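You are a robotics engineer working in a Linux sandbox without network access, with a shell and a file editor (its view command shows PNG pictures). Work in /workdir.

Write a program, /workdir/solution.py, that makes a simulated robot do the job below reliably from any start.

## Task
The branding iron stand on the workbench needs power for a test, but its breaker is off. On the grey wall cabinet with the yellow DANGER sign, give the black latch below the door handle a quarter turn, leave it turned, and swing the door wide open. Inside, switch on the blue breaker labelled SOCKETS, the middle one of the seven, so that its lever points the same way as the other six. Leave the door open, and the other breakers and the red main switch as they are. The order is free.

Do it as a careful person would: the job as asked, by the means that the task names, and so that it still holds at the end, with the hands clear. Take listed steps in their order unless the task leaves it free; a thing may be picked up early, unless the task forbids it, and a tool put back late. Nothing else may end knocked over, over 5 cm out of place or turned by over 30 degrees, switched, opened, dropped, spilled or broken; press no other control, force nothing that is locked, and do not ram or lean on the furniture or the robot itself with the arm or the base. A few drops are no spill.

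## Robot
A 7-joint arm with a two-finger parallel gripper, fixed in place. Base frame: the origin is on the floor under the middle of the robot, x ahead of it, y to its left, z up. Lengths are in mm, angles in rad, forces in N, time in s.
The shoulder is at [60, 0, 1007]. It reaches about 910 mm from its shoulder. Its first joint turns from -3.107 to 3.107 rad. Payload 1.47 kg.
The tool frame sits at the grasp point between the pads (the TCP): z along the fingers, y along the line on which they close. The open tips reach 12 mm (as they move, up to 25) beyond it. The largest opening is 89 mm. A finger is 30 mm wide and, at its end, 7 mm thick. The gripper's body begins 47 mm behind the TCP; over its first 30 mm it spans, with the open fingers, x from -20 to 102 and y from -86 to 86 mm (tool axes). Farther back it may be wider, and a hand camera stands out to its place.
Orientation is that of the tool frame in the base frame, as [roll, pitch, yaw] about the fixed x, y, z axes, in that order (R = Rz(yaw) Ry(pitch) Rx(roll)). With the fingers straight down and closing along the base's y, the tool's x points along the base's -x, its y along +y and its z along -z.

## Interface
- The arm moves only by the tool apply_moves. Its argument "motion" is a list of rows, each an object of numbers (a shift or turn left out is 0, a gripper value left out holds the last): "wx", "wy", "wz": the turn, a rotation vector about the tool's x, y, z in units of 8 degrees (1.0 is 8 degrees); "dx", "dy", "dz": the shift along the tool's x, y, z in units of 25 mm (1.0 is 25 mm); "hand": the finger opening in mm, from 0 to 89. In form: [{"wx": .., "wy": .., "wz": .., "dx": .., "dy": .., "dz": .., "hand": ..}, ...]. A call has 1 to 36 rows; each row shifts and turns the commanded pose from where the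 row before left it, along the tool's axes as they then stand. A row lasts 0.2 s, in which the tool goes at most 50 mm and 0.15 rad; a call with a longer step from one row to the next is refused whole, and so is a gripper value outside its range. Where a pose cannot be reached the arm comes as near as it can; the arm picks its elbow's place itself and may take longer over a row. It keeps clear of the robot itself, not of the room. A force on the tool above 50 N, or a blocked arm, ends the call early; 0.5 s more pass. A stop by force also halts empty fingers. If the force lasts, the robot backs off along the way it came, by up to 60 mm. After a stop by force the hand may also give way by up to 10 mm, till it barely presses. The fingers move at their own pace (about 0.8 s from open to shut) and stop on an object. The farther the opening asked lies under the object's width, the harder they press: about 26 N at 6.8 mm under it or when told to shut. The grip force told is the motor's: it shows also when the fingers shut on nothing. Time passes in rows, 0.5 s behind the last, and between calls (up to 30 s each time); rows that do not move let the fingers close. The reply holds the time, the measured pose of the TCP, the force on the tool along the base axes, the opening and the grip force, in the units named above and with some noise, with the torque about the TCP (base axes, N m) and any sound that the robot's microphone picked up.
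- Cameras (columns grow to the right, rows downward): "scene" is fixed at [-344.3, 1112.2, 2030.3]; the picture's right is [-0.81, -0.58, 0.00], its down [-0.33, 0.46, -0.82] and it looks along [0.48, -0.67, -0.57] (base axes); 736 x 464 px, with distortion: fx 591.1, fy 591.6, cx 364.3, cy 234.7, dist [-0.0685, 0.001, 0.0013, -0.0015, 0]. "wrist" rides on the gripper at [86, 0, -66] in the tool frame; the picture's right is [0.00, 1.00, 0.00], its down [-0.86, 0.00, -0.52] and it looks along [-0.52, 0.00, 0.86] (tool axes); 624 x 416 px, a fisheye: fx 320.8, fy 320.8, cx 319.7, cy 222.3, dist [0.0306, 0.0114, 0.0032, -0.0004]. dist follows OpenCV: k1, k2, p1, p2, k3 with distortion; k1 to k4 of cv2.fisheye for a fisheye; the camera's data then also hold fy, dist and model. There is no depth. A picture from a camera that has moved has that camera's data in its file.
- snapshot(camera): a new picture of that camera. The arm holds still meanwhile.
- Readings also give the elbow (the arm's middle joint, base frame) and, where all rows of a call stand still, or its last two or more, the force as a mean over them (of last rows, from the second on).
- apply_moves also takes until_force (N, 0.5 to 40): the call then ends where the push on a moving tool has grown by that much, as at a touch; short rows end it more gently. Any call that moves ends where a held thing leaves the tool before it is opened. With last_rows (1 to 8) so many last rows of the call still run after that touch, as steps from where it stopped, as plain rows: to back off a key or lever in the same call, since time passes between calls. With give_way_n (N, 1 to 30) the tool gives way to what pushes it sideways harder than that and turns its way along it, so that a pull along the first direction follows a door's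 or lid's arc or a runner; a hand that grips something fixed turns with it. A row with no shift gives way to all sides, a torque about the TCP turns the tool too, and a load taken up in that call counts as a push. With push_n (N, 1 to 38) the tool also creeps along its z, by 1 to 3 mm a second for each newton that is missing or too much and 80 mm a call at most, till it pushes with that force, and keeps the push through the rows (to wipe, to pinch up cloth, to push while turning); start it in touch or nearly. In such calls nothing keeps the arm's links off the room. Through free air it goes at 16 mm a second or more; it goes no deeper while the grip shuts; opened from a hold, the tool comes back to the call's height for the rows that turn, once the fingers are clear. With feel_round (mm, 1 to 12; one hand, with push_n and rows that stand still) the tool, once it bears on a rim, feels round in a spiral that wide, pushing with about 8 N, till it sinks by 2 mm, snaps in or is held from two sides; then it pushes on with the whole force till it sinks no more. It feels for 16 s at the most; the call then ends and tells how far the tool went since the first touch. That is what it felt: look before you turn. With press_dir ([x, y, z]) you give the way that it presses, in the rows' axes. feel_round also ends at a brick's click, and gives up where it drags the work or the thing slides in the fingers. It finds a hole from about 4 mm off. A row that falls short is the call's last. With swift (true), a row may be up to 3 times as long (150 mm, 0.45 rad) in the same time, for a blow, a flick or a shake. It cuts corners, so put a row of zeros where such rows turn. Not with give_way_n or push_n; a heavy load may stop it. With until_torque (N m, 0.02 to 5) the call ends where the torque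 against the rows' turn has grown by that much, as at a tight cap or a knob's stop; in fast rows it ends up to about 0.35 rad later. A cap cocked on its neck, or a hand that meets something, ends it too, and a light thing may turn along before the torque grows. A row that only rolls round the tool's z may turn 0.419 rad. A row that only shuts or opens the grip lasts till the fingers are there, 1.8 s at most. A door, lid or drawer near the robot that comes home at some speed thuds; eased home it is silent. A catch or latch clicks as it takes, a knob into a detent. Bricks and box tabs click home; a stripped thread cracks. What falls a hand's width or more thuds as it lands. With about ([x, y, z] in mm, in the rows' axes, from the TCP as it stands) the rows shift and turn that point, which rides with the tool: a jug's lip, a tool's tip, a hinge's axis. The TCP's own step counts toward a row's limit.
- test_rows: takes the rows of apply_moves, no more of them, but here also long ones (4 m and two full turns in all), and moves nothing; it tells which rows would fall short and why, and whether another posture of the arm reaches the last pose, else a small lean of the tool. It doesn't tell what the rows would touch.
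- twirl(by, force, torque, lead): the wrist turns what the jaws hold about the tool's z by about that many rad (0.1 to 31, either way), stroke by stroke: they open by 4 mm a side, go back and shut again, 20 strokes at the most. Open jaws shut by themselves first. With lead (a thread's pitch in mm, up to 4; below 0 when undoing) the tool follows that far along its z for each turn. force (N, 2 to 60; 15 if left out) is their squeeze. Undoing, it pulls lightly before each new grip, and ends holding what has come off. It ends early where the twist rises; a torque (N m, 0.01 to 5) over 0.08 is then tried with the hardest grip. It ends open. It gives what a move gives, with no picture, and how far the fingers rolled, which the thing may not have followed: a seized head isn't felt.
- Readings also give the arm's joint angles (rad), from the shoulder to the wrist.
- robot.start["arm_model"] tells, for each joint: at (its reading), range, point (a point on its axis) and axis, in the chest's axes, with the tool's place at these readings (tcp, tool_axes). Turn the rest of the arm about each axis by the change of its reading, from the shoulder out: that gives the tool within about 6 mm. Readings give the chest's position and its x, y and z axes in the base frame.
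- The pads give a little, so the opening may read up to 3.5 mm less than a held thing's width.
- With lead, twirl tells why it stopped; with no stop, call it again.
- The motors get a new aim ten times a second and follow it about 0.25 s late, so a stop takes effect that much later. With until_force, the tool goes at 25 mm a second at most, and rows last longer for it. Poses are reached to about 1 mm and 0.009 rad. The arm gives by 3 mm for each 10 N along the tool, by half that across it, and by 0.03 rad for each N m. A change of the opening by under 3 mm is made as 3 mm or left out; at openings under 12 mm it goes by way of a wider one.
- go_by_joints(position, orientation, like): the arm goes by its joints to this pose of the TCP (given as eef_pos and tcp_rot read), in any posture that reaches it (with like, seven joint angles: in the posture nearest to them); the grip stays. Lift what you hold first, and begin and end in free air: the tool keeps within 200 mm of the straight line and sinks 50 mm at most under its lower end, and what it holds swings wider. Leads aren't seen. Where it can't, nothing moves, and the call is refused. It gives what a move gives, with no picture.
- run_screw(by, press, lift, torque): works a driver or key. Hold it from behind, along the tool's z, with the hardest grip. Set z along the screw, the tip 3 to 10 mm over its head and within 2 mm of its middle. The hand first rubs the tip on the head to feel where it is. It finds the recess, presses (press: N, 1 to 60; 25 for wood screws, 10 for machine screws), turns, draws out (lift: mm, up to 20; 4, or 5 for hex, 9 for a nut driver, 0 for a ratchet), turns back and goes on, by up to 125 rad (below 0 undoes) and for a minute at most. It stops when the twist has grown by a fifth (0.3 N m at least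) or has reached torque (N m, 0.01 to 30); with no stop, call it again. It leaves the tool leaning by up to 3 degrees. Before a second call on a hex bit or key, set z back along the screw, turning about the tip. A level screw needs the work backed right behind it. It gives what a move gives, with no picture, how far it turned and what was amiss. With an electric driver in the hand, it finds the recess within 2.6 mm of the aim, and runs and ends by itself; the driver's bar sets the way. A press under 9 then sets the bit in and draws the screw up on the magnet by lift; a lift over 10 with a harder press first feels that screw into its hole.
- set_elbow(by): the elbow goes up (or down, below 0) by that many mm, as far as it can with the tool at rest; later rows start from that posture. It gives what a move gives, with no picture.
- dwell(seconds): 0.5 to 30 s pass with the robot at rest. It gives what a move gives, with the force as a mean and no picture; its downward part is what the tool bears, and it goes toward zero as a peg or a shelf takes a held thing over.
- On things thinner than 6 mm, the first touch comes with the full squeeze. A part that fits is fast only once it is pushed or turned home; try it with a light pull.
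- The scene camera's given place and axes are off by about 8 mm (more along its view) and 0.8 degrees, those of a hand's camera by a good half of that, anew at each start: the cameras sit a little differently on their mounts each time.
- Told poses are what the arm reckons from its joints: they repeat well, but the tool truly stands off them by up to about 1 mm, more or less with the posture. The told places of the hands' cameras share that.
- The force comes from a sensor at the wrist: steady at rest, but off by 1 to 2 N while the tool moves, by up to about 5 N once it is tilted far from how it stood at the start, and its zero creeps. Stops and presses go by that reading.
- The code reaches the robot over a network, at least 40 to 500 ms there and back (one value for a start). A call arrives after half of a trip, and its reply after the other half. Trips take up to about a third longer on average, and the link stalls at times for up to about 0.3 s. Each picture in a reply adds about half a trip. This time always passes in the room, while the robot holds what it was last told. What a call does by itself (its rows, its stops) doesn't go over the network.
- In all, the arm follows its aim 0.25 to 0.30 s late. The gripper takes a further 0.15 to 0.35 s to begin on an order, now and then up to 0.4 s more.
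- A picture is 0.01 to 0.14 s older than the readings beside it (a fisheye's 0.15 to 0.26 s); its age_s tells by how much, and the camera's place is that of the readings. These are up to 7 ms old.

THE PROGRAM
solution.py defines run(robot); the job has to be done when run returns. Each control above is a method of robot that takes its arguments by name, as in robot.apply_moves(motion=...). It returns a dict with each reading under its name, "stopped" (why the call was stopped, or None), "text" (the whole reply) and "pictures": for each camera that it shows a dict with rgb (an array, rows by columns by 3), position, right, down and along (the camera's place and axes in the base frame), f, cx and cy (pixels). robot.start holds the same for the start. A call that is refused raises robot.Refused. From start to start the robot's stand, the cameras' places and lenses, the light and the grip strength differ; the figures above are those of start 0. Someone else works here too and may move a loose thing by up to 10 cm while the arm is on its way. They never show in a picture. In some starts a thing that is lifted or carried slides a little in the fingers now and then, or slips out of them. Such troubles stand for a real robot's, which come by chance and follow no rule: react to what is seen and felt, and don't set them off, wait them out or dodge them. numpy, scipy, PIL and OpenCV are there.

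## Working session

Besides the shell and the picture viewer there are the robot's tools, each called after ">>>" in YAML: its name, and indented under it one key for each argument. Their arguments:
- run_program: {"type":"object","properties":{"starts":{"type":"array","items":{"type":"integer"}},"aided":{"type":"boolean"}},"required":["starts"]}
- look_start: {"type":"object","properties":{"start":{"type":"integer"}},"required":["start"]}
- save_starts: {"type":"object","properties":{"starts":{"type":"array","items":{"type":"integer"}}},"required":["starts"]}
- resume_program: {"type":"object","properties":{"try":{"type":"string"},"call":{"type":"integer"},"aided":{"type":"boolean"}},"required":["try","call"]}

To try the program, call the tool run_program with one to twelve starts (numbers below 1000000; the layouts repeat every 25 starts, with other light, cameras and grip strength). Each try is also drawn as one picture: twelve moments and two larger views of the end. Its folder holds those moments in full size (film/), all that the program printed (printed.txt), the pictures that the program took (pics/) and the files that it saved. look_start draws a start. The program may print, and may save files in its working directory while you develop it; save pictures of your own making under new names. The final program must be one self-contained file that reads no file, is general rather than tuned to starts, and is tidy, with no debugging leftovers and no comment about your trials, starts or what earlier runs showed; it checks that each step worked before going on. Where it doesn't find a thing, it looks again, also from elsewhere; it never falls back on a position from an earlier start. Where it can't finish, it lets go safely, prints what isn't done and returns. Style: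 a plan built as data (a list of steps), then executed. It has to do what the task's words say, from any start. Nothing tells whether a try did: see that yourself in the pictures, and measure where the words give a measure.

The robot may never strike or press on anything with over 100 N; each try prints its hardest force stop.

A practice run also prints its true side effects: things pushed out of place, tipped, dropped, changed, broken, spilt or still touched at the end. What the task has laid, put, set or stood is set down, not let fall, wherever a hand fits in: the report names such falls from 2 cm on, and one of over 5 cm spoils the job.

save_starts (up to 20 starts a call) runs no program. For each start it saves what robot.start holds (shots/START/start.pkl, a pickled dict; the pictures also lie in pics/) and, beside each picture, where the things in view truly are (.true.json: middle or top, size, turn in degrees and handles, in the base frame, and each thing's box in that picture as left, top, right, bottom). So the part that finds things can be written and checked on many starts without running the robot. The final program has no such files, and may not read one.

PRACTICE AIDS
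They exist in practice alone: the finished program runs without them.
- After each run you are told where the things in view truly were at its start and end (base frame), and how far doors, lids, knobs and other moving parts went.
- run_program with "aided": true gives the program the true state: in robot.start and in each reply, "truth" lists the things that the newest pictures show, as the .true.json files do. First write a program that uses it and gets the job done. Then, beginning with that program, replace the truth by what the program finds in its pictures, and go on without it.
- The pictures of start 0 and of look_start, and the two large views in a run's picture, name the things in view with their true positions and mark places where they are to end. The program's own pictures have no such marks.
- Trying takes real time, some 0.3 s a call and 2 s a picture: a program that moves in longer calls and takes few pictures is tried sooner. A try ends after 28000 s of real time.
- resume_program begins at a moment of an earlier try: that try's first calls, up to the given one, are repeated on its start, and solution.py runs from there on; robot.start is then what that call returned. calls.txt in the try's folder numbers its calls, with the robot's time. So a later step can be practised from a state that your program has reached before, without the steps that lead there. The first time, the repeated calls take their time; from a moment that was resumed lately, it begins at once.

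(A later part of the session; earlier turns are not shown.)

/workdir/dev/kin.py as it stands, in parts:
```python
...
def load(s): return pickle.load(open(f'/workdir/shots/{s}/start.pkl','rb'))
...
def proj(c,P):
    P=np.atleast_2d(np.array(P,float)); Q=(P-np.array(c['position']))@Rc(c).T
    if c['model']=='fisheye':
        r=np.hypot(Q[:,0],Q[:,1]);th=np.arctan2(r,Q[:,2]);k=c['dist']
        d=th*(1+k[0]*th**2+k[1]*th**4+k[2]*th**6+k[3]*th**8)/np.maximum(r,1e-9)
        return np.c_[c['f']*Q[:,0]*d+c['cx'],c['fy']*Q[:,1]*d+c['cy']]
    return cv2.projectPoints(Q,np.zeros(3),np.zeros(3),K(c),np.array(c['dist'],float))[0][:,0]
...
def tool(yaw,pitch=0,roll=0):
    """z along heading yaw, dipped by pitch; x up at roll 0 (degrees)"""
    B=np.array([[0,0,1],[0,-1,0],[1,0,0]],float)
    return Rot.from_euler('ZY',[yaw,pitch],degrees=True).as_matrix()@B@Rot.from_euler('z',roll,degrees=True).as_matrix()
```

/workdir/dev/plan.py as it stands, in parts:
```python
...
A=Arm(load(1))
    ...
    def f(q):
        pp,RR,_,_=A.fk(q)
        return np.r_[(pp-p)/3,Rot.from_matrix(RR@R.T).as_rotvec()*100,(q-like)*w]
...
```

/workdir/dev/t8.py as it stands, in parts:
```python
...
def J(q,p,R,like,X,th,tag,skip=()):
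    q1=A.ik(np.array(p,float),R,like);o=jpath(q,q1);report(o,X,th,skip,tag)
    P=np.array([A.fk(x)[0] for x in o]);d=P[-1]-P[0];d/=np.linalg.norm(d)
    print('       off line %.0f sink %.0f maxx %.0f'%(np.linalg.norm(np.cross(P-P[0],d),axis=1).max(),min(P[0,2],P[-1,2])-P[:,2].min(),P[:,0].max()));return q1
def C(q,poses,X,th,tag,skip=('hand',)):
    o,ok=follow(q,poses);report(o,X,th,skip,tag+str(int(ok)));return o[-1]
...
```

>>> resume_program:
  try: "011_start1"
  call: 32
  aided: true

```text
start 1: the program ran to its end; ended at 76 s after 40 calls; force stops 0; side effects: none; picture: runs/013_start1/film.png
truly, at the start (base frame, mm): distribution board door latch middle [496.0, 98.0, 1150.0], turned to -0.0 degrees (shut 0.0, open 90.0); distribution board door middle [530.0, 349.0, 1300.0], turned to 0.0 degrees (shut 0.0, open 110.0); distribution board main switch middle [567.0, -10.0, 1305.0], turned to 90.0 degrees (shut 0.0, open 90.0)
truly, at the end (base frame, mm): distribution board door latch middle [496.0, 105.0, 1157.0], turned to 90.0 degrees (shut 0.0, open 90.0); distribution board door middle [530.0, 349.0, 1300.0], turned to 0.0 degrees (shut 0.0, open 110.0); distribution board main switch middle [567.0, -10.0, 1305.0], turned to 90.0 degrees (shut 0.0, open 90.0)
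truly, parts that move: distribution board door latch turns from 0 (shut) to 90 (open) degrees: -0 at the start, -0 to 90 on the way, 90 at the end; distribution board door turns from 0 (shut) to 110 (open) degrees: 0 at the start, 0 to 0.1 on the way, 0 at the end; distribution board main switch turns from 0 (shut) to 90 (open) degrees: 90 at the start, 90 to 90 on the way, 90 at the end
.5 [0.3, 0.2, 0.5] [0.04, 0.02, -0.02] 16.0 None
ccw        71.7 [ 475.3  106.4 1151. ] roll 94.2 [0.2, 0.1, 0.1] [0.06, -0.01, 0.02] 16.0 stopped in row 18: the torque grew by the amount asked; the commanded pose is now the measured one
time_s: 71.7
eef_pos: [475.3, 106.4, 1151.0]
tcp_rot: [1.58, 0.073, 1.578]
force: [0.2, 0.1, 0.1]
ft_torque: [0.06, -0.01, 0.02]
grip_width: 16.0
grasp_force: 22.1
joint angles: [0.311, -0.417, 0.333, 2.85, 0.777, -0.944, -1.998]
elbow: [-15.0, -6.0, 1295.0]
joints allow a turn about the tool's z of: [5.411, -1.396]
chest position: [-0.1, -0.2, 1007.0]
chest axes: [[1.0, 0.0, 0.0], [0.0, 1.0, 0.0], [0.0, 0.0, 1.0]]
stopped in row 18: the torque grew by the amount asked; the commanded pose is now the measured one
still      72.6 [ 475.3  106.4 1151. ] roll 94.1 [0.2, 0.3, 0.0] [0.18, 0.01, 0.11] 16.0 None
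[{'name': 'distribution board door latch', 'centre': [496.0, 105.0, 1157.0], 'handles': [[481.0, 105.0, 1150.0]], 'moves': 'turns', 'axis': [-1.0, 0.0, 0.0], 'pivot': [522.0, 105.0, 1150.0], 'now': 90.0, 'shut_open': [0.0, 90.0]}, {'name': 'distribution board door', 'centre': [530.0, 349.0, 1300.0], 'handles': [[486.0, 106.0, 1300.0]], 'moves': 'turns', 'axis': [0.0, 0.0, -1.0], 'pivot': [522.0, 630.0, 1050.0], 'now': 0.0, 'shut_open': [0.0, 110.0]}, {'name': 'distribution board main switch', 'centre': [567.0, -10.0, 1305.0], 'handles': [[558.0, -10.0, 1305.0]], 'moves': 'turns', 'axis': [1.0, 0.0, 0.0], 'pivot': [580.0, -10.0, 1305.0], 'now': 90.0, 'shut_open': [0.0, 90.0]}]
open       73.9 [ 475.3  106.4 1151. ] roll 94.1 [0.3, 0.3, -0.1] [0.0, -0.01, 0.0] 44.8 None
still      74.9 [ 475.3  106.4 1150.9] roll 94.1 [0.1, 0.2, 0.0] [0.0, 0.01, 0.01] 44.8 None
still      75.8 [ 475.3  106.4 1151. ] roll 94.1 [0.1, 0.3, -0.1] [0.0, 0.0, 0.01] 44.8 None
[{'name': 'distribution board door latch', 'centre': [496.0, 105.0, 1157.0], 'handles': [[481.0, 105.0, 1150.0]], 'moves': 'turns', 'axis': [-1.0, 0.0, 0.0], 'pivot': [522.0, 105.0, 1150.0], 'now': 90.0, 'shut_open': [0.0, 90.0]}, {'name': 'distribution board door', 'centre': [530.0, 349.0, 1300.0], 'handles': [[486.0, 106.0, 1300.0]], 'moves': 'turns', 'axis': [0.0, 0.0, -1.0], 'pivot': [522.0, 630.0, 1050.0], 'now': 0.0, 'shut_open': [0.0, 110.0]}, {'name': 'distribution board main switch', 'centre': [567.0, -10.0, 1305.0], 'handles': [[558.0, -10.0, 1305.0]], 'moves': 'turns', 'axis': [1.0, 0.0, 0.0], 'pivot': [580.0, -10.0, 1305.0], 'now': 90.0, 'shut_open': [0.0, 90.0]}]
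```

```bash
cd /workdir; head -c 400 solution.py; echo; d=$(ls -d runs/* | tail -1); echo $d; cut -c1-700 $d/printed.txt
```

```text
import sys
sys.path.insert(0,'/workdir/dev')
from base import *
def run(robot):
    h=H(robot)
    def go(tag,n=1,**kw):
        row={k:v for k,v in kw.items() if k in('dx','dy','dz','wx','wy','wz','hand')} or dict(dx=0)
        o={k:v for k,v in kw.items() if k not in row}
        h.last=robot.apply_moves(motion=[row]*n,**o);l=h.last;p,R=h.pose()
        print('%-10s'%tag,l['time_s'],p,'roll %.1f
runs/013_start1
still      33.0 [ 475.5  105.1 1150.8] roll 0.1 [0.3, 0.7, 0.2] [0.0, 0.04, -0.06] 40.0 None
shut       34.2 [ 475.3  105.9 1150.9] roll 0.1 [0.4, 1.3, 0.4] [-0.02, 0.09, 0.08] 16.0 None
still      35.2 [ 475.4  105.9 1150.9] roll 0.1 [0.1, 2.0, 0.4] [0.03, 0.1, 0.08] 16.0 None
y+2        36.0 [ 475.4  105.9 1150.9] roll 0.1 [0.1, 4.9, 0.3] [0.01, 0.05, -0.06] 16.0 None
still      36.9 [ 475.4  105.8 1150.9] roll 0.1 [0.3, 5.0, 0.4] [0.02, 0.09, -0.09] 16.0 None
y+2        37.7 [ 475.4  105.7 1151. ] roll 0.1 [-0.1, 7.5, 0.2] [0.01, 0.05, -0.06] 16.0 None
still      38.7 [ 475.4  105.7 1151. ] roll 0.2 [0.0, 7.4, 0.2] [0.01, 0.04, -0.02] 16.0 None
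y+2        39.5 [ 475.   105.7 1151. ] roll 0.2 [1.0, 10.2, 0.4] [0.0, 0.11, -0.01] 16.0 None
still      40.4 [ 475.   105.7 1151. ] roll 0.3 [1.2, 10.1, 0.3] [0.03, 0.07, 0.02] 16.0 None
y-2        41.2 [ 475.3  105.6 1151. ] roll 0.3 [0.5, 8.1, 0.4] [-0.03, 0.09, 0.17] 16.0 None
y-2        42.0 [ 475.4  105.7 1151. ] roll 0.2 [0.3, 5.1, 0.5] [-0.02, 0.06, 0.14] 16.0 None
y-2        42.8 [ 475.4  105.8 1151. ] roll 0.1 [0.2, 2.9, 0.6] [-0.04, 0.08, 0.14] 16.0 None
y-2        43.5 [ 475.3  105.9 1150.9] roll 0.1 [0.1, -1.1, 0.6] [-0.01, 0.08, 0.06] 16.0 None
y-2        44.3 [ 475.5  106.  1151. ] roll 0.1 [-1.5, -5.0, 0.9] [-0.02, 0.1, -0.02] 16.0 None
y-2        45.1 [ 475.5  106.1 1151. ] roll 0.1 [-1.6, -7.7, 1.3] [-0.02, 0.07, -0.04] 16.0 None
still      46.0 [ 475.5  106.1 1151. ] roll 0.1 [-1.7, -7.8, 1.4] [0.0, 0.1, -0.02] 16.0 None
still      47.0 [ 475.5  106.1 1151. ] roll 0.1 [-1.7, -7.8, 1.4] [-0.04, 0.11, -0.03] 16.0 None
y+2        47.9 [ 475.5  106.1 1151. ] roll 0.1 [-2.4, -5.1, 0.8] [0.01, 0.04, -0.2] 16.0 None
y+2        48.7 [ 475.5  106.  1150.9] roll 0.1 [0.3, -1.8, 0.4] [0.01, 0.06, -0.16] 16.0 None
y+2        49.6 [ 475.5  105.9 1151. ] roll 0.1 [0.0, 2.0, 0.5] [0.02, 0.08, -0.11] 16.0 None
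x+2        50.4 [ 475.5  105.9 1151.1] roll 0.2 [0.0, 3.2, -2.0] [0.05, 0.11, -0.03] 16.0 None
x+2        51.1 [ 475.5  105.9 1151.1] roll 0.2 [-0.2, 3.2, -3.6] [0.03, 0.15, -0.07] 16.0 None
x+2        51.9 [ 475.5  105.8 1151.2] roll 0.4 [0.0, 3.7, -6.4] [0.06, 0.19, 0.0] 16.0 None
give       53.1 [ 475.5  105.9 1151.3] roll -0.1 [0.1, -1.8, -2.5] [0.05, 0.22, 0.0] 16.0 None
still      54.1 [ 475.4  105.9 1151.3] roll -0.1 [0.1, -2.7, -1.7] [0.09, 0.19, -0.1] 16.0 None
y+6        55.2 [ 474.8  105.7 1151.3] roll 0.2 [1.2, 7.4, -2.5] [0.01, 0.15, -0.05] 16.0 None
give       56.8 [ 475.6  105.8 1151.3] roll 0.1 [-0.6, 2.9, 0.4] [0.05, 0.07, 0.01] 16.0 None
still      57.9 [ 475.6  105.8 1151.3] roll 0.1 [-0.1, 3.6, 0.4] [0.0, 0.06, -0.11] 16.0 None
cw         59.4 [ 475.6  105.8 1151.4] roll -3.9 [0.1, 1.4, 0.4] [-0.03, 0.06, 0.07] 16.0 stopped in row 5: the torque grew by the amount asked; the commanded pose is now the measured one
still      60.3 [ 475.6  105.8 1151.3] roll -3.9 [0.4, 0.9, 0.8] [0.01, 0.05, 0.02] 16.0 None
time_s: 60.3
eef_pos: [475.6, 105.8, 1151.3]
tcp_rot: [-1.655, -1.503, -1.482]
force: [0.4, 0.9, 0.8]
mean force: [0.11, 0.96, 0.48]
ft_torque: [0.01, 0.05, 0.02]
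grip_width: 16.0
grasp_force: 22.2
joint angles: [0.679, -0.382, 0.012, 2.827, 0.822, -1.044, -0.417]
elbow: [13.0, -37.1, 1298.0]
joints allow a turn about the tool's z of: [3.665, -3.142]
chest position: [-0.1, -0.2, 1007.0]
chest axes: [[1.0, 0.0, 0.0], [0.0, 1.0, 0.0], [0.0, 0.0, 1.0]]
ccw        61.7 [ 475.4  106.  1151.5] roll 11.3 [0.2, -0.1, 0.1] [0.15, 0.02, -0.08] 16.0 None
ccw        65.5 [ 475.7  106.4 1151.2] roll 75.5 [0.3, 0.5, 0.4] [0.18, -0.2, -0.01] 16.0 None
still      66.5 [ 475.7  106.4 1151.2] roll 75.5 [0.3, 0.2, 0.5] [0.04, 0.02, -0.02] 16.0 None
ccw        71.7 [ 475.3  106.4 1151. ] roll 94.2 [0.2, 0.1, 0.1] [0.06, -0.01, 0.02] 16.0 stopped in row 18: the torque grew by the amount asked; the commanded pose is now the measured one
time_s: 71.7
eef_pos: [475.3, 106.4, 1151.0]
tcp_rot: [1.58, 0.073, 1.578]
force: [0.2, 0.1, 0.1]
ft_torque: [0.06, -0.01, 0.02]
grip_width: 16.0
grasp_force: 22.1
joint angles: [0.311, -0.417, 0.333, 2.85, 0.777, -0.944, -1.998]
elbow: [-15.0, -6.0, 1295.0]
joints allow a turn about the tool's z of: [5.411, -1.396]
chest position: [-0.1, -0.2, 1007.0]
chest axes: [[1.0, 0.0, 0.0], [0.0, 1.0, 0.0], [0.0, 0.0, 1.0]]
stopped in row 18: the torque grew by the amount asked; the commanded pose is now the measured one
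still      72.6 [ 475.3  106.4 1151. ] roll 94.1 [0.2, 0.3, 0.0] [0.18, 0.01, 0.11] 16.0 None
[{'name': 'distribution board door latch', 'centre': [496.0, 105.0, 1157.0], 'handles': [[481.0, 105.0, 1150.0]], 'moves': 'turns', 'axis': [-1.0, 0.0, 0.0], 'pivot': [522.0, 105.0, 1150.0], 'now': 90.0, 'shut_open': [0.0, 90.0]}, {'name': 'distribution board door', 'centre': [530.0, 349.0, 1300.0], 'handles': [[486.0, 106.0, 1300.0]], 'moves': 'turns', 'axis': [0.0, 0.0, -1.0], 'pivot': [522.0, 630.0, 1050.0], 'now': 0.0, 'shut_open': [0.0, 110.0]}, {'name': 'distribution board main switch', 'centre': [567.0, -10.0, 1305.0], 'handles': [[558.0, -10.0, 1305.0]], 'moves': 'turns', 'axis': [1.0, 0.0, 0.0], 'pivot': [580.0, -10.0, 1305.0], 'now': 90.0, 'shut_open': [0.0, 90.0]}]
open       73.9 [ 475.3  106.4 1151. ] roll 94.1 [0.3, 0.3, -0.1] [0.0, -0.01, 0.0] 44.8 None
still      74.9 [ 475.3  106.4 1150.9] roll 94.1 [0.1, 0.2, 0.0] [0.0, 0.01, 0.01] 44.8 None
still      75.8 [ 475.3  106.4 1151. ] roll 94.1 [0.1, 0.3, -0.1] [0.0, 0.0, 0.01] 44.8 None
[{'name': 'distribution board door latch', 'centre': [496.0, 105.0, 1157.0], 'handles': [[481.0, 105.0, 1150.0]], 'moves': 'turns', 'axis': [-1.0, 0.0, 0.0], 'pivot': [522.0, 105.0, 1150.0], 'now': 90.0, 'shut_open': [0.0, 90.0]}, {'name': 'distribution board door', 'centre': [530.0, 349.0, 1300.0], 'handles': [[486.0, 106.0, 1300.0]], 'moves': 'turns', 'axis': [0.0, 0.0, -1.0], 'pivot': [522.0, 630.0, 1050.0], 'now': 0.0, 'shut_open': [0.0, 110.0]}, {'name': 'distribution board main switch', 'centre': [567.0, -10.0, 1305.0], 'handles': [[558.0, -10.0, 1305.0]], 'moves': 'turns', 'axis': [1.0, 0.0, 0.0], 'pivot': [580.0, -10.0, 1305.0], 'now': 90.0, 'shut_open': [0.0, 90.0]}]
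```

```bash
cd /workdir/dev; cat > t11.py <<'EOF'
from t8 import *
import warnings; warnings.filterwarnings('ignore')
c0=load(1)['pictures']['wrist']
def cam(p,R):
    c=dict(c0);c['position']=np.array(p)+R@[86,0,-66];c['right']=R@[0,1,0];c['down']=R@[-.857,0,-.515];c['along']=R@[-.515,0,.857];return c
def vis(p,R,X):
    c=cam(p,R);f=lambda P:proj(c,P).round().astype(int).tolist()
    print('     sign',f([[X,430,1470],[X,270,1470],[X,270,1370],[X,430,1370]]),'hinge',f([[X,630,1450],[X,630,1100]]),'latch',f([[X-41,105,1178],[X-41,105,1122]]),'handle',f([[X-36,106,1355],[X-36,106,1245]]))
seen=set()
for s in range(25):
    st=load(s);q=np.array(st['joint angles']);k=tuple(q.round(1))
    if k in seen: continue
    seen.add(k)
    X=json.load(open(f'/workdir/shots/{s}/pics/000_scene.true.json'))
    X=X if isinstance(X,list) else X['things']
    X=[t for t in X if t['name'].endswith('door')][0]['pivot'][0]
    print('start',s,X,q,st['eef_pos'],st['elbow'])
    p,R,_,_=A.fk(q)
    q=C(q,[((340,-150,1330),R)],X,0,'out',())
    q=J(q,*A.fk([-.49,-.21,0,1.15,0,2.12,0])[:2],[-.49,-.21,0,1.15,0,2.12,0],X,0,'upright')
for X in (522,622):
    print('X',X)
    q=J([-.49,-.21,0,1.15,0,2.12,0],(330,20,1290),tool(0,70),[.3,-.7,-.2,1.8,0,1.7,0],X,0,'home')
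    q=J(q,(330,100,1380),tool(15),[1.1,-.79,.17,2.34,1.69,-1.22,-1.58],X,0,'L1');vis((330,100,1380),tool(15),X)
    for p,R in (((330,240,1380),tool(15)),((330,170,1300),tool(15,-10)),((330,40,1380),tool(15)),((330,100,1380),tool(50)),((330,100,1380),tool(-15))):
        C(q,[(p,R)],X,0,'L',());vis(p,R,X)
    q=C(q,[((330,240,1380),tool(15))],X,0,'L2',())
    q=J(q,(X-130,155,1290),tool(0),[.9,-.6,.1,2.4,1.5,-1.1,-1.3],X,0,'c1');vis((X-130,155,1290),tool(0),X)
    q=C(q,[((X-130,55,1290),tool(0))],X,0,'c2',());vis((X-130,55,1290),tool(0),X)
    q=C(q,[((X-130,105,1220),tool(0))],X,0,'c3',());vis((X-130,105,1220),tool(0),X)
    q=C(q,[((X-95,105,1150),tool(0))],X,0,'c4',());vis((X-95,105,1150),tool(0),X)
    q=C(q,[((X-50,105,1150),tool(0)),((X-50,105,1150),tool(0,0,-118)),((X-50,105,1150),tool(0,0,-95)),((X-90,105,1150),tool(0,0,-95)),((X-130,105,1220),tool(0,0,0))],X,0,'latch')
EOF
python3 t11.py
```

```text
start 0 622.0 [-1.52 -0.9   0.57  1.69  0.55  2.19  2.33] [327.1, 4.1, 1229.3] [78.9, 204.0, 1223.1]
out1     lim 0.64 self 67 fore-cam env 54 elbow-mast [-1.81 -0.24  0.93  1.    0.25  2.27  2.41] [ 110.1    27.91 1299.1 ]
upright  lim 0.64 self 67 fore-cam env 80 fore-head [-0.49 -0.21  0.    1.15  0.    2.12  0.  ] [  51.37    4.37 1304.54]
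       off line 16 sink 0 maxx 340
start 1 522.0 [ 0.77 -0.59 -0.34  1.75 -0.2   1.96 -2.73] [325.0, 33.8, 1229.7] [-15.9, -98.0, 1278.0]
out0     lim 0.04 self 62 fore-cam env 82 sh-mast [ 0.78 -0.49 -0.55  1.41 -0.3   2.14 -3.02] [   8.75  -89.08 1286.48]
upright  lim 0.04 self 62 fore-cam env 78 sh-mast [-0.49 -0.21  0.    1.15  0.    2.12  0.  ] [  51.37    4.37 1304.54]
       off line 21 sink 0 maxx 340
start 2 572.0 [ 0.77 -0.61 -0.36  1.75 -0.22  1.96 -2.77] [326.3, 17.4, 1229.6] [-17.9, -101.0, 1276.1]
out0     lim 0.02 self 62 fore-cam env 82 sh-mast [ 0.78 -0.49 -0.56  1.4  -0.3   2.14 -3.04] [   9.17  -89.92 1286.29]
upright  lim 0.02 self 62 fore-cam env 78 sh-mast [-0.49 -0.21  0.    1.15  0.    2.12  0.  ] [  51.37    4.37 1304.54]
       off line 23 sink 0 maxx 340
start 3 622.0 [-1.52 -0.9   0.57  1.69  0.55  2.19  2.33] [326.9, 3.8, 1229.6] [79.0, 204.0, 1222.9]
out1     lim 0.64 self 67 fore-cam env 54 elbow-mast [-1.81 -0.24  0.93  1.    0.25  2.27  2.41] [ 110.11   28.36 1299.05]
upright  lim 0.64 self 67 fore-cam env 80 fore-head [-0.49 -0.21  0.    1.15  0.    2.12  0.  ] [  51.37    4.37 1304.54]
       off line 16 sink 0 maxx 340
start 18 572.0 [ 1.   -0.66 -0.46  1.74 -0.3   2.   -2.64] [327.0, 18.1, 1229.3] [2.9, -132.9, 1267.1]
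out0     lim 0.01 self 52 fore-cam env 86 sh-mast [ 1.08 -0.5  -0.75  1.21 -0.44  2.26 -3.04] [  40.87 -110.93 1282.68]
upright  lim 0.01 self 52 fore-cam env 79 sh-mast [-0.49 -0.21  0.    1.15  0.    2.12  0.  ] [  51.37    4.37 1304.54]
       off line 42 sink 0 maxx 340
X 522
home     lim 0.99 self 143 fore-cam env 57 elbow-mast [ 0.23 -0.7  -0.05  1.77 -0.09  1.72  0.16] [ -84.89  -36.39 1264.58]
       off line 15 sink 0 maxx 347
L1       lim 0.59 self 110 fore-cam env 33 wrist-head [ 1.25 -0.91  0.05  2.17  1.79 -1.07 -1.92] [  -4.49 -187.8  1229.01]
       off line 65 sink 0 maxx 360
     sign [[87, 69], [193, 50], [205, 152], [104, 149]] hinge [[19, 101], [84, 280]] latch [[351, 349], [348, 375]] handle [[365, 200], [356, 303]]
L1       lim 0.55 self 110 fore-cam env 33 wrist-head [ 1.18 -0.5   0.21  2.    1.7  -1.11 -1.63] [  13.58  -83.26 1289.1 ]
     sign [[176, 53], [347, 42], [344, 163], [189, 151]] hinge [[64, 91], [132, 298]] latch [[477, 367], [461, 392]] handle [[539, 224], [497, 322]]
L1       lim 0.50 self 110 fore-cam env 33 wrist-head [ 1.11 -0.82  0.21  2.66  1.35 -1.04 -1.14] [ -29.3  -156.99 1243.82]
     sign [[135, 30], [266, 0], [267, 109], [139, 118]] hinge [[46, 77], [90, 291]] latch [[433, 342], [422, 383]] handle [[465, 137], [446, 275]]
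L1       lim 0.57 self 108 fore-cam env 33 wrist-head [ 1.29 -1.06 -0.01  2.17  1.83 -1.09 -2.1 ] [  -2.36 -221.28 1196.4 ]
     sign [[61, 76], [146, 57], [160, 150], [77, 149]] hinge [[5, 105], [68, 273]] latch [[299, 338], [301, 365]] handle [[291, 191], [296, 292]]
L1       lim 0.49 self 110 fore-cam env 33 wrist-head [ 1.77 -1.24 -0.17  2.02  2.06 -0.98 -2.57] [ 120.03 -254.06 1150.4 ]
     sign [[270, 45], [360, 44], [356, 142], [273, 118]] hinge [[213, 61], [233, 225]] latch [[430, 380], [418, 405]] handle [[487, 233], [450, 336]]
L1       lim 0.21 self 91 fore-cam env 33 wrist-head [ 0.97 -0.52  0.23  2.02  1.69 -1.45 -1.64] [  -7.76  -78.01 1286.27]
     sign [[-89, 124], [41, 79], [73, 194], [-50, 219]] hinge [[-175, 183], [-33, 383]] latch [[279, 350], [283, 377]] handle [[259, 202], [271, 305]]
L21      lim 0.55 self 110 fore-cam env 33 wrist-head [ 1.18 -0.5   0.21  2.    1.7  -1.11 -1.63] [  13.58  -83.26 1289.1 ]
c1       lim 0.55 self 110 fore-cam env 39 wrist-head [ 0.96 -0.56  0.18  2.39  1.53 -1.1  -1.27] [ -11.9   -85.86 1282.92]
       off line 6 sink 0 maxx 392
     sign [[-34, -11], [127, -81], [139, 72], [-11, 107]] hinge [[-120, 70], [-6, 315]] latch [[384, 339], [376, 377]] handle [[418, 93], [395, 268]]
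c21      lim 0.55 self 113 fore-cam env 85 sh-mast [ 0.95 -0.88  0.02  2.54  1.53 -0.97 -1.46] [ -51.83 -156.04 1234.72]
     sign [[-88, 25], [13, -37], [33, 95], [-63, 124]] hinge [[-145, 89], [-39, 307]] latch [[255, 339], [264, 377]] handle [[218, 94], [242, 268]]
c31      lim 0.42 self 116 fore-cam env 85 sh-mast [ 0.95 -0.71  0.11  2.74  1.38 -1.07 -1.05] [ -33.15 -120.54 1262.9 ]
     sign [[-72, -69], [64, -153], [67, -17], [-58, 41]] hinge [[-147, 23], [-48, 275]] latch [[320, 270], [320, 328]] handle [[317, -54], [318, 166]]
c41      lim 0.25 self 74 sh-wrist env 84 sh-mast [ 0.9  -0.51 -0.01  2.91  1.03 -1.14 -0.62] [   0.12  -75.79 1288.67]
     sign [[-111, -153], [36, -265], [24, -132], [-107, -37]] hinge [[-186, -34], [-91, 249]] latch [[320, 193], [320, 293]] handle [[317, -236], [317, 23]]
latch1   lim 0.24 self 73 sh-wrist env 53 cam-handle [ 0.91 -0.72  0.15  2.74  1.39 -1.04 -1.04] [ -40.48 -116.29 1262.09]
X 622
home     lim 0.99 self 143 fore-cam env 57 elbow-mast [ 0.23 -0.7  -0.05  1.77 -0.09  1.72  0.16] [ -84.89  -36.39 1264.58]
       off line 15 sink 0 maxx 347
L1       lim 0.59 self 110 fore-cam env 33 wrist-head [ 1.25 -0.91  0.05  2.17  1.79 -1.07 -1.92] [  -4.49 -187.8  1229.01]
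       off line 65 sink 0 maxx 360
     sign [[144, 59], [244, 46], [249, 127], [154, 126]] hinge [[69, 86], [117, 252]] latch [[365, 289], [362, 317]] handle [[378, 158], [370, 245]]
L1       lim 0.55 self 110 fore-cam env 33 wrist-head [ 1.18 -0.5   0.21  2.    1.7  -1.11 -1.63] [  13.58  -83.26 1289.1 ]
     sign [[229, 48], [364, 44], [361, 133], [235, 127]] hinge [[118, 77], [164, 265]] latch [[469, 304], [458, 331]] handle [[508, 176], [483, 261]]
L1       lim 0.50 self 110 fore-cam env 33 wrist-head [ 1.11 -0.82  0.21  2.66  1.35 -1.04 -1.14] [ -29.3  -156.99 1243.82]
     sign [[189, 40], [302, 24], [302, 107], [191, 112]] hinge [[98, 75], [128, 265]] latch [[430, 285], [422, 323]] handle [[448, 128], [437, 230]]
L1       lim 0.57 self 108 fore-cam env 33 wrist-head [ 1.29 -1.06 -0.01  2.17  1.83 -1.09 -2.1 ] [  -2.36 -221.28 1196.4 ]
     sign [[117, 64], [202, 50], [209, 126], [127, 127]] hinge [[52, 90], [100, 247]] latch [[321, 281], [321, 310]] handle [[322, 153], [322, 238]]
L1       lim 0.49 self 110 fore-cam env 33 wrist-head [ 1.77 -1.24 -0.17  2.02  2.06 -0.98 -2.57] [ 120.03 -254.06 1150.4 ]
     sign [[327, 44], [419, 48], [412, 129], [327, 108]] hinge [[260, 57], [270, 211]] latch [[476, 328], [463, 356]] handle [[527, 194], [495, 285]]
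L1       lim 0.21 self 91 fore-cam env 33 wrist-head [ 0.97 -0.52  0.23  2.02  1.69 -1.45 -1.64] [  -7.76  -78.01 1286.27]
     sign [[-26, 101], [89, 69], [108, 157], [0, 179]] hinge [[-116, 152], [-9, 337]] latch [[266, 290], [271, 318]] handle [[250, 159], [260, 246]]
L21      lim 0.55 self 110 fore-cam env 33 wrist-head [ 1.18 -0.5   0.21  2.    1.7  -1.11 -1.63] [  13.58  -83.26 1289.1 ]
c1       lim 0.55 self 110 fore-cam env 39 wrist-head [ 0.87 -0.37  0.    2.28  1.3  -0.92 -1.14] [  22.68  -44.3  1299.05]
       off line 15 sink 0 maxx 492
     sign [[-34, -11], [127, -81], [139, 72], [-11, 107]] hinge [[-120, 70], [-6, 315]] latch [[384, 339], [376, 377]] handle [[418, 93], [395, 268]]
c21      lim 0.71 self 123 fore-cam env 83 sh-mast [ 0.82 -0.63 -0.15  2.45  1.2  -0.76 -1.19] [ -23.25 -100.24 1274.77]
     sign [[-88, 25], [13, -37], [33, 95], [-63, 124]] hinge [[-145, 89], [-39, 307]] latch [[255, 339], [264, 377]] handle [[218, 94], [242, 268]]
c31      lim 0.55 self 124 fore-cam env 83 sh-mast [ 0.9  -0.46 -0.15  2.61  1.01 -0.95 -0.83] [  13.47  -71.81 1292.2 ]
     sign [[-72, -69], [64, -153], [67, -17], [-58, 41]] hinge [[-147, 23], [-48, 275]] latch [[320, 270], [320, 328]] handle [[317, -54], [318, 166]]
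c41      lim 0.46 self 119 fore-cam env 84 sh-mast [ 0.9  -0.23 -0.32  2.7   0.68 -1.07 -0.46] [  62.2   -24.2  1303.72]
     sign [[-111, -153], [36, -265], [24, -132], [-107, -37]] hinge [[-186, -34], [-91, 249]] latch [[320, 193], [320, 293]] handle [[317, -236], [317, 23]]
latch1   lim 0.46 self 110 fore-cam env 53 cam-handle [ 1.08 -0.48 -0.29  2.6   1.01 -1.02 -0.89] [  30.38  -87.16 1290.18]
```

```bash
cd /workdir/dev; cat > part_motion.py <<'EOF'
"""Unlatch and open the wall cabinet, then switch on its SOCKETS breaker.

Everything is found with the wrist camera and confirmed by touch.  Lengths are
in mm, forces in N, and angles in degrees, save for those of the arm's joints.
"""
from collections import namedtuple

import cv2
import numpy as np
from scipy import ndimage
from scipy.spatial.transform import Rotation

UP = np.array([0.0, 0.0, 1.0])

# The hand.
WIDE = 89            # largest opening
REACH = 25           # how far the shut fingertips stand beyond the TCP
HALF_FINGER = 15     # half of a finger's width
GIVE = 0.5           # mm by which the aim is eased for each newton of side load
GUARD = 12           # force that ends a move near the cabinet

# Arm postures that keep the elbow low on the right, away from the robot's mast.
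ELBOW_UPRIGHT = (-0.49, -0.21, 0.0, 1.15, 0.0, 2.12, 0.0)
HAND_DOWN = (0.3, -0.7, -0.2, 1.8, 0.0, 1.7, 0.0)
HAND_LEVEL = (1.1, -0.79, 0.17, 2.34, 1.69, -1.22, -1.58)
HAND_FORWARD = (0.9, -0.6, 0.1, 2.4, 1.5, -1.1, -1.3)
HAND_PULLING = (0.3, -0.98, -0.1, 2.42, 0.35, 0.5, -0.45)
HAND_REACHING = (0.9, 0.0, 0.0, 1.7, 1.3, -0.4, -1.3)

# Places close to the robot from which to search for the door: TCP and heading.
LOOKOUTS = [((330, 100, 1330), 15), ((330, 240, 1330), 15), ((330, 30, 1330), 15),
            ((300, 200, 1330), 45), ((300, 100, 1330), 45),
            ((330, 100, 1300), -10), ((330, 0, 1300), -10)]

AJAR = 22            # door angle at which the hand fits behind the door
WIDE_OPEN = 90       # least door angle that counts as wide open


class Trouble(Exception):
    """A step could not be done, or did not work."""


# ------------------------------------------------------------------ geometry

def level(heading):
    """The horizontal unit vector of a heading."""
    return np.array([np.cos(np.radians(heading)), np.sin(np.radians(heading)), 0.0])


def facing(heading, dip=0.0, roll=0.0):
    """Tool axes with the fingers along a heading and, at no roll, the camera on top."""
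    ahead = np.array([[0.0, 0.0, 1.0], [0.0, -1.0, 0.0], [1.0, 0.0, 0.0]])
    return (Rotation.from_euler("ZY", [heading, dip], degrees=True).as_matrix() @ ahead
            @ Rotation.from_euler("z", roll, degrees=True).as_matrix())


class Panel:
    """An upright plane that can swing towards the robot about its origin.

    A place on it is given as (right of the origin, out of the plane, height).
    """

    def __init__(self, origin, heading):
        self.origin = np.array([origin[0], origin[1], 0.0])
        self.heading = heading

    def axes(self, swing=0.0):
        return np.array([level(self.heading - swing - 90), -level(self.heading - swing), UP])

    def point(self, place, swing=0.0):
        return self.origin + np.asarray(place, float) @ self.axes(swing)

    def place(self, point):
        return (np.asarray(point, float) - self.origin) @ self.axes().T

    def swing(self, place, point):
        """The swing that carries a place on the panel to a point."""
        right, out, _ = self.place(point)
        return np.degrees(np.arctan2(out, right) - np.arctan2(place[1], place[0]))


# ----------------------------------------------------------------------- arm

class Arm:
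    """The robot's controls in terms of poses: (position, tool axes) in the base frame."""

    def __init__(self, robot):
        self.robot = robot
        self.state = robot.start
        self.model = {key: np.array(robot.start["arm_model"][key], float)
                      for key in ("at", "range", "point", "axis", "tcp", "tool_axes")}
        self.chest = np.array(robot.start["chest position"], float)
        self.camera_shift = np.zeros(3)

    def read(self, name):
        return np.array(self.state[name], float)

    @property
    def position(self):
        return self.read("eef_pos")

    @property
    def axes(self):
        return Rotation.from_euler("xyz", self.read("tcp_rot")).as_matrix()

    def forward(self, joints):
        """The tool's pose, and a point on and the direction of each joint's axis."""
        turn, shift, points, directions = np.eye(3), self.chest, [], []
        for angle, point, axis in zip(joints - self.model["at"], self.model["point"], self.model["axis"]):
            points.append(turn @ point + shift)
            directions.append(turn @ axis)
            turn = turn @ Rotation.from_rotvec(angle * axis / np.linalg.norm(axis)).as_matrix()
            shift = points[-1] - turn @ point
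        return (turn @ self.model["tcp"] + shift, turn @ self.model["tool_axes"].T,
                np.array(points), np.array(directions))

    def inverse(self, position, axes, posture):
        """The joint angles near a posture that give a pose."""
        joints = np.array(posture, float)
        for _ in range(100):
            tcp, tool, points, directions = self.forward(joints)
            error = np.r_[(position - tcp) / 300, Rotation.from_matrix(axes @ tool.T).as_rotvec()]
            if np.linalg.norm(error) < 1e-4:
                return joints
            jacobian = np.vstack([np.cross(directions, tcp - points).T / 300, directions.T])
            step = jacobian.T @ np.linalg.solve(jacobian @ jacobian.T + 1e-3 * np.eye(6), error)
            joints = np.clip(joints + step * min(1, 0.3 / np.abs(step).max()), *self.model["range"].T)
        raise Trouble("the place is out of the arm's reach")

    def assume(self, goal):
        """Go to a posture through free air, in hops so short that the way is known."""
        for hops in range(1, 30):
            path = np.linspace(self.read("joint angles"), goal, hops + 1)
            chain = [self.forward(joints) for joints in path]
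            heights = [np.r_[tcp[2], points[3:, 2]] for tcp, _, points, _ in chain]
            if np.diff(heights, axis=0).min() > -42 and np.abs(path[1] - path[0]).max() < 0.9:
                break
        for joints, (tcp, tool, _, _) in zip(path[1:], chain[1:]):
            self.state = self.robot.go_by_joints(
                position=tcp.tolist(), like=joints.tolist(),
                orientation=Rotation.from_matrix(tool).as_euler("xyz").tolist())
            if self.state["stopped"] or np.abs(self.read("joint angles") - joints).max() > 0.3:
                raise Trouble("the arm did not get into its posture")

    def travel(self, position, axes, posture):
        self.assume(self.inverse(np.asarray(position, float), axes, posture))

    def move(self, *poses, step=25.0, turn=7.0, **stops):
        """Run straight from pose to pose; True if a force or a torque ended the move."""
        position, axes, rows = self.position, self.axes, []
        for goal, goal_axes in poses:
            shift = np.asarray(goal, float) - position
            twist = Rotation.from_matrix(axes.T @ goal_axes).as_rotvec(degrees=True)
            count = int(np.ceil(max(1, np.linalg.norm(shift) / step, np.linalg.norm(twist) / turn)))
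            for _ in range(count):
                values = np.r_[axes.T @ shift / 25, twist / 8] / count
                rows.append(dict(zip(("dx", "dy", "dz", "wx", "wy", "wz"), values.tolist())))
                axes = axes @ Rotation.from_rotvec(twist / count, degrees=True).as_matrix()
            position = position + shift
        for first in range(0, len(rows), 36):
            self.state = self.robot.apply_moves(motion=rows[first:first + 36], **stops)
            if self.state["stopped"]:
                return True
        return False

    def go(self, *poses, **stops):
        """Move through free air, and make sure of having arrived."""
        goal, goal_axes = poses[-1]
        for way, slack in ((poses, 2.0), (poses[-1:], 6.0)):
            if self.move(*way, **stops):
                raise Trouble("the hand met something on its way")
            twist = Rotation.from_matrix(self.axes.T @ goal_axes).magnitude()
            if max(np.linalg.norm(self.position - goal), 100 * twist) < slack:
                return
        raise Trouble("the hand fell short of its place")

    def grip(self, opening):
        """Drive the fingers to an opening; gives the opening that they reach."""
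        self.state = self.robot.apply_moves(motion=[{"hand": opening}])
        return self.state["grip_width"]

    def rest(self):
        """Stand still for a moment; gives the force on the tool."""
        self.state = self.robot.dwell(seconds=0.5)
        return self.read("force")

    def look(self):
        self.robot.dwell(seconds=0.5)
        picture = self.robot.snapshot(camera="wrist")["pictures"]["wrist"]
        return View(picture, self.axes @ self.camera_shift)

EOF
cat > part_job.py <<'EOF'

# ----------------------------------------------------------------------- job

class Job:
    """The steps of the job, and what they learn about the cabinet."""

    def __init__(self, robot):
        self.arm = Arm(robot)
        self.door = None       # Panel on the shut door's face, with its origin on the hinge
        self.sign = self.latch = self.handle = None     # places on the door
        self.levers = None     # places of the seven levers, as behind the shut door
        self.swing = 0.0       # how far the door stands open

    def pose(self, place, yaw=0.0, dip=0.0, roll=0.0, swing=0.0):
        """The TCP at a place on the door; the yaw counts from square to the cabinet."""
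        return self.door.point(place, swing), facing(self.door.heading + yaw, dip, roll)

    def look_from(self, place):
        self.arm.go(self.pose(place))
        return self.arm.look()

    def raise_hand(self):
        arm = self.arm
        arm.grip(WIDE)
        if arm.read("elbow")[1] > 50:
            arm.go(((340, -150, 1330), arm.axes))
            arm.assume(ELBOW_UPRIGHT)
        arm.travel((330, 20, 1290), facing(0, 70), HAND_DOWN)
        position, heading = LOOKOUTS[0]
        arm.travel(position, facing(heading, -10), HAND_LEVEL)

    def survey_door(self):
        views = []
        for position, heading in LOOKOUTS:
            self.arm.go((position, facing(heading, -10)))
            views.append(self.arm.look())
            found = find_door(views) if len(views) >= 3 else None
            if found:
                self.door, self.sign, self.latch = found
                return
        raise Trouble("no door with a yellow sign and a black latch is in sight")

    def inspect_fittings(self):
        right, _, height = self.latch
        stations = [(right + side, out, height + rise) for side, out, rise in
                    ((-50, 130, 140), (50, 130, 140), (0, 130, 70),
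                     (-30, 130, 100), (30, 130, 100), (0, 150, 150))]
        self.arm.travel(*self.pose(stations[0]), HAND_FORWARD)
        views = []
        for station in stations:
            views.append(self.look_from(station))
            if len(views) >= 3:
                latch = find_latch(views, self.door, self.latch)
                handle = None if latch is None else find_handle(views, self.door, latch)
                if handle is not None:
                    self.latch, self.handle = latch, handle
                    return
        raise Trouble("the latch and the handle above it can't be made out")

    def turn_latch(self):
        arm = self.arm
        ready = self.latch + (0, 55, 0)
        arm.go(self.pose(ready))
        arm.grip(0)
        if not arm.move(self.pose(self.latch + (0, 15, 0)), step=2, until_force=5):
            raise Trouble("the fingertips did not feel the latch")
        front = self.door.place(arm.position)[1] - REACH
        print('   front', front, self.latch)
        arm.go(self.pose(ready))
        arm.grip(45)
        unloaded = arm.rest()
        arm.go(self.pose((self.latch[0], front + 5, self.latch[2])), step=5, until_force=8)
        if not 8 < arm.grip(0) < 25:
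            raise Trouble("the fingers did not close on the latch")

        def roll(angle, **options):
            relief = (arm.rest() - unloaded) * GIVE
            turned = arm.axes @ Rotation.from_euler("z", angle, degrees=True).as_matrix()
            return arm.move((arm.position + relief, turned), **options)

        roll(0)
        roll(0)
        felt = self.door.place(arm.position)
        drag = 0
        for _ in range(5):
            if roll(-15, turn=4, until_torque=1.0):
                raise Trouble("the latch does not turn")
            drag = max(drag, abs(arm.read("ft_torque") @ arm.axes[:, 2]))
        stopped = roll(-40, turn=1.2, until_torque=drag + 0.15)
        felt[2] = self.door.place(arm.position)[2]
        print('   felt', felt, 'drag', drag, stopped)
        arm.grip(45)
        arm.go((arm.position + 38 * self.door.axes()[1], arm.axes))
        view = self.look_from((self.latch[0], 130, self.latch[2] + 70))
        arm.grip(WIDE)
        view = arm.look()

    def grasp_handle(self):
        arm = self.arm
        position, axes = self.pose(self.handle, 25, 18, swing=self.swing)
        arm.grip(36)
        arm.go((position - 6 * axes[:, 2], axes), step=5, until_force=8)
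        if not 6 < arm.grip(0) < 22:
            raise Trouble("the fingers did not close on the handle")

    def pull_ajar(self):
        arm, door = self.arm, self.door
        position, axes = self.pose(self.handle, 25, 18)
        arm.travel(position - 70 * axes[:, 2], axes, HAND_PULLING)
        unloaded = arm.rest()
        self.grasp_handle()
        grasp = door.place(arm.position)
        for _ in range(15):
            if self.swing > AJAR - 0.7:
                break
            goal = min(self.swing + 3, AJAR)
            pull = door.point(grasp, goal) - door.point(grasp, self.swing)
            load = arm.read("force") - unloaded
            relief = (load - pull * (load @ pull) / (pull @ pull)) * GIVE
            if arm.move((arm.position + pull + relief, facing(door.heading + 25 + goal / 4, 18)),
                        step=10, until_force=30):
                raise Trouble("the door does not come")
            self.swing = door.swing(grasp, arm.position)
        arm.grip(30)
        arm.go((arm.position - 38 * arm.axes[:, 2], arm.axes), until_force=GUARD)

    def push_wide(self):
        arm, door = self.arm, self.door
        radius, _, height = self.handle + (0, 0, 40)
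        arm.go(self.pose((radius + 116, 55, height - 40), 45, 18, swing=self.swing), until_force=GUARD)
        arm.grip(0)
        arm.go(self.pose((radius + 126, -65, height), 100, 15, swing=self.swing),
               self.pose((radius - 24, -65, height), 100, 15, swing=self.swing), until_force=GUARD)
        unloaded = arm.rest()

        def sweep(first, last):
            return [self.pose((np.interp(swing, (AJAR, 100), (radius - 24, radius - 124)), -40, height),
                              100 + swing / 20, 15, swing=swing) for swing in np.linspace(first, last, 10)]

        if arm.move(*sweep(self.swing, WIDE_OPEN), until_force=30):
            raise Trouble("the door does not swing wide")
        drag = np.linalg.norm(arm.read("force") - unloaded)
        stopped = arm.move(*sweep(WIDE_OPEN, 118), step=8, until_force=min(drag + 4, 30))
        self.swing = door.swing((radius - 124, -40, height), arm.position)
        print('   drag', drag, stopped, self.swing)
        arm.go(self.pose((radius - 144, -120, height), 100, 15, swing=min(self.swing, 100)))

    def survey_breakers(self):
        middle, height = self.sign[0], self.handle[2]
        self.arm.travel(*self.pose((middle - 70, 150, height + 40), 25), HAND_REACHING)
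        views = []
        for side, out, rise in ((-50, 120, 40), (50, 120, 40), (0, 50, 0)):
            views.append(self.look_from((middle + side, out, height + rise)))
        self.levers = find_levers(views, self.door)

    def flip_breaker(self):
        arm, door = self.arm, self.door
        lever = self.levers[3]
        throw = np.delete(self.levers, 3, axis=0)[:, 2].mean() - lever[2]
        axes = facing(door.heading + 15, 15)
        edge = axes @ (HALF_FINGER, 0, REACH)

        def edge_at(out, rise):
            return door.point(lever + (0, out, rise)) - edge, axes

        arm.go(edge_at(60, -27))
        arm.go(edge_at(1, -27), step=5, until_force=6)
        unloaded = arm.rest()
        for _ in range(20):
            arm.move((arm.position + 3 * UP, arm.axes), step=3)
            push = (unloaded - arm.read("force"))[2]
            rise = door.place(arm.position + edge)[2] - lever[2]
            print('   rise %.1f push %.1f' % (rise, push), arm.read('force'))
            if push > 35 or rise > throw / 2 and push > 18:
                break
        arm.move((arm.position - 20 * UP, arm.axes))
        arm.go(edge_at(60, -10))
        self.look_from((lever[0], 50, lever[2] + 10))

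    def withdraw(self):
        self.look_from((self.sign[0], 140, self.handle[2] + 40))


Step = namedtuple("Step", "what act")

PLAN = [
    Step("raise the hand to look ahead", Job.raise_hand),
    Step("find the cabinet's door", Job.survey_door),
    Step("find the latch and the handle", Job.inspect_fittings),
    Step("give the latch a quarter turn", Job.turn_latch),
    Step("pull the door ajar", Job.pull_ajar),
    Step("swing the door wide open", Job.push_wide),
    Step("find the seven breakers", Job.survey_breakers),
    Step("switch on the SOCKETS breaker", Job.flip_breaker),
    Step("draw the hand clear", Job.withdraw),
]


def run(robot):
    job = Job(robot)
    for number, step in enumerate(PLAN):
        try:
            print('==', step.what)
            step.act(job)
        except (Trouble, robot.Refused) as trouble:
            print(f"Could not {step.what}: {trouble}")
            return
EOF
cat > part_stub.py <<'EOF'

class View:
    def __init__(self, picture, shift): pass
TRUE={}
def find_door(views):
    d=Panel((TRUE['X'],630),0); return d,np.array([280,0,1420.]),np.array([525,41,1150.])
def find_latch(views,door,near): return np.array([525,41,1150.])
def find_handle(views,door,latch): return np.array([524,36,1300.])
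def find_levers(views,door): return np.array([[70*(i+1),-76,1287 if i==3 else 1303] for i in range(7)],float)
EOF
cat > part_debug.py <<'EOF'


# ---- development harness
import warnings, time
np.set_printoptions(precision=2,suppress=True,linewidth=200)
class Logged:
    def __init__(s,r): s.r=r; s.start=r.start; s.Refused=r.Refused
    def __getattr__(s,name):
        f=getattr(s.r,name)
        def call(**kw):
            l=f(**kw)
            if name=='apply_moves' or (name=='go_by_joints' and l['stopped']):
                R=Rotation.from_euler('xyz',l['tcp_rot']).as_matrix()
                print('  .',l['time_s'],'n',len(kw.get('motion',[])),l['eef_pos'],'z',R[:,2],'roll %.1f'%np.degrees(np.arctan2(R[2,1],R[2,0])),'F',l['force'],'T',l['ft_torque'],'w',l['grip_width'],l['grasp_force'],'q',np.round(l['joint angles'],2),(l['stopped'] or '')[:50],[x for x in l['text'].split('\n') if 'sound' in x or 'heard' in x or 'short' in x])
            if name=='snapshot': print('  . snap',[(t['name'][-13:],t.get('now')) for t in l.get('truth',[]) if t['name'][-4:] in('door','atch') or 'sock' in t['name']])
            return l
        return call
_run=run
def run(robot):
    if 'truth' in robot.start and 'TRUE' in globals():
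        TRUE['X']=[t for t in robot.start['truth'] if t['name'].endswith('door')][0]['pivot'][0]
    _run(Logged(robot))
EOF
cat part_motion.py part_stub.py part_job.py part_debug.py > ../solution.py; python3 -c "import ast;ast.parse(open('../solution.py').read())"; python3 -c "import scipy,cv2,numpy;print(scipy.__version__,cv2.__version__,numpy.__version__)"
```

```text
1.16.1 4.12.0 2.3.5
```

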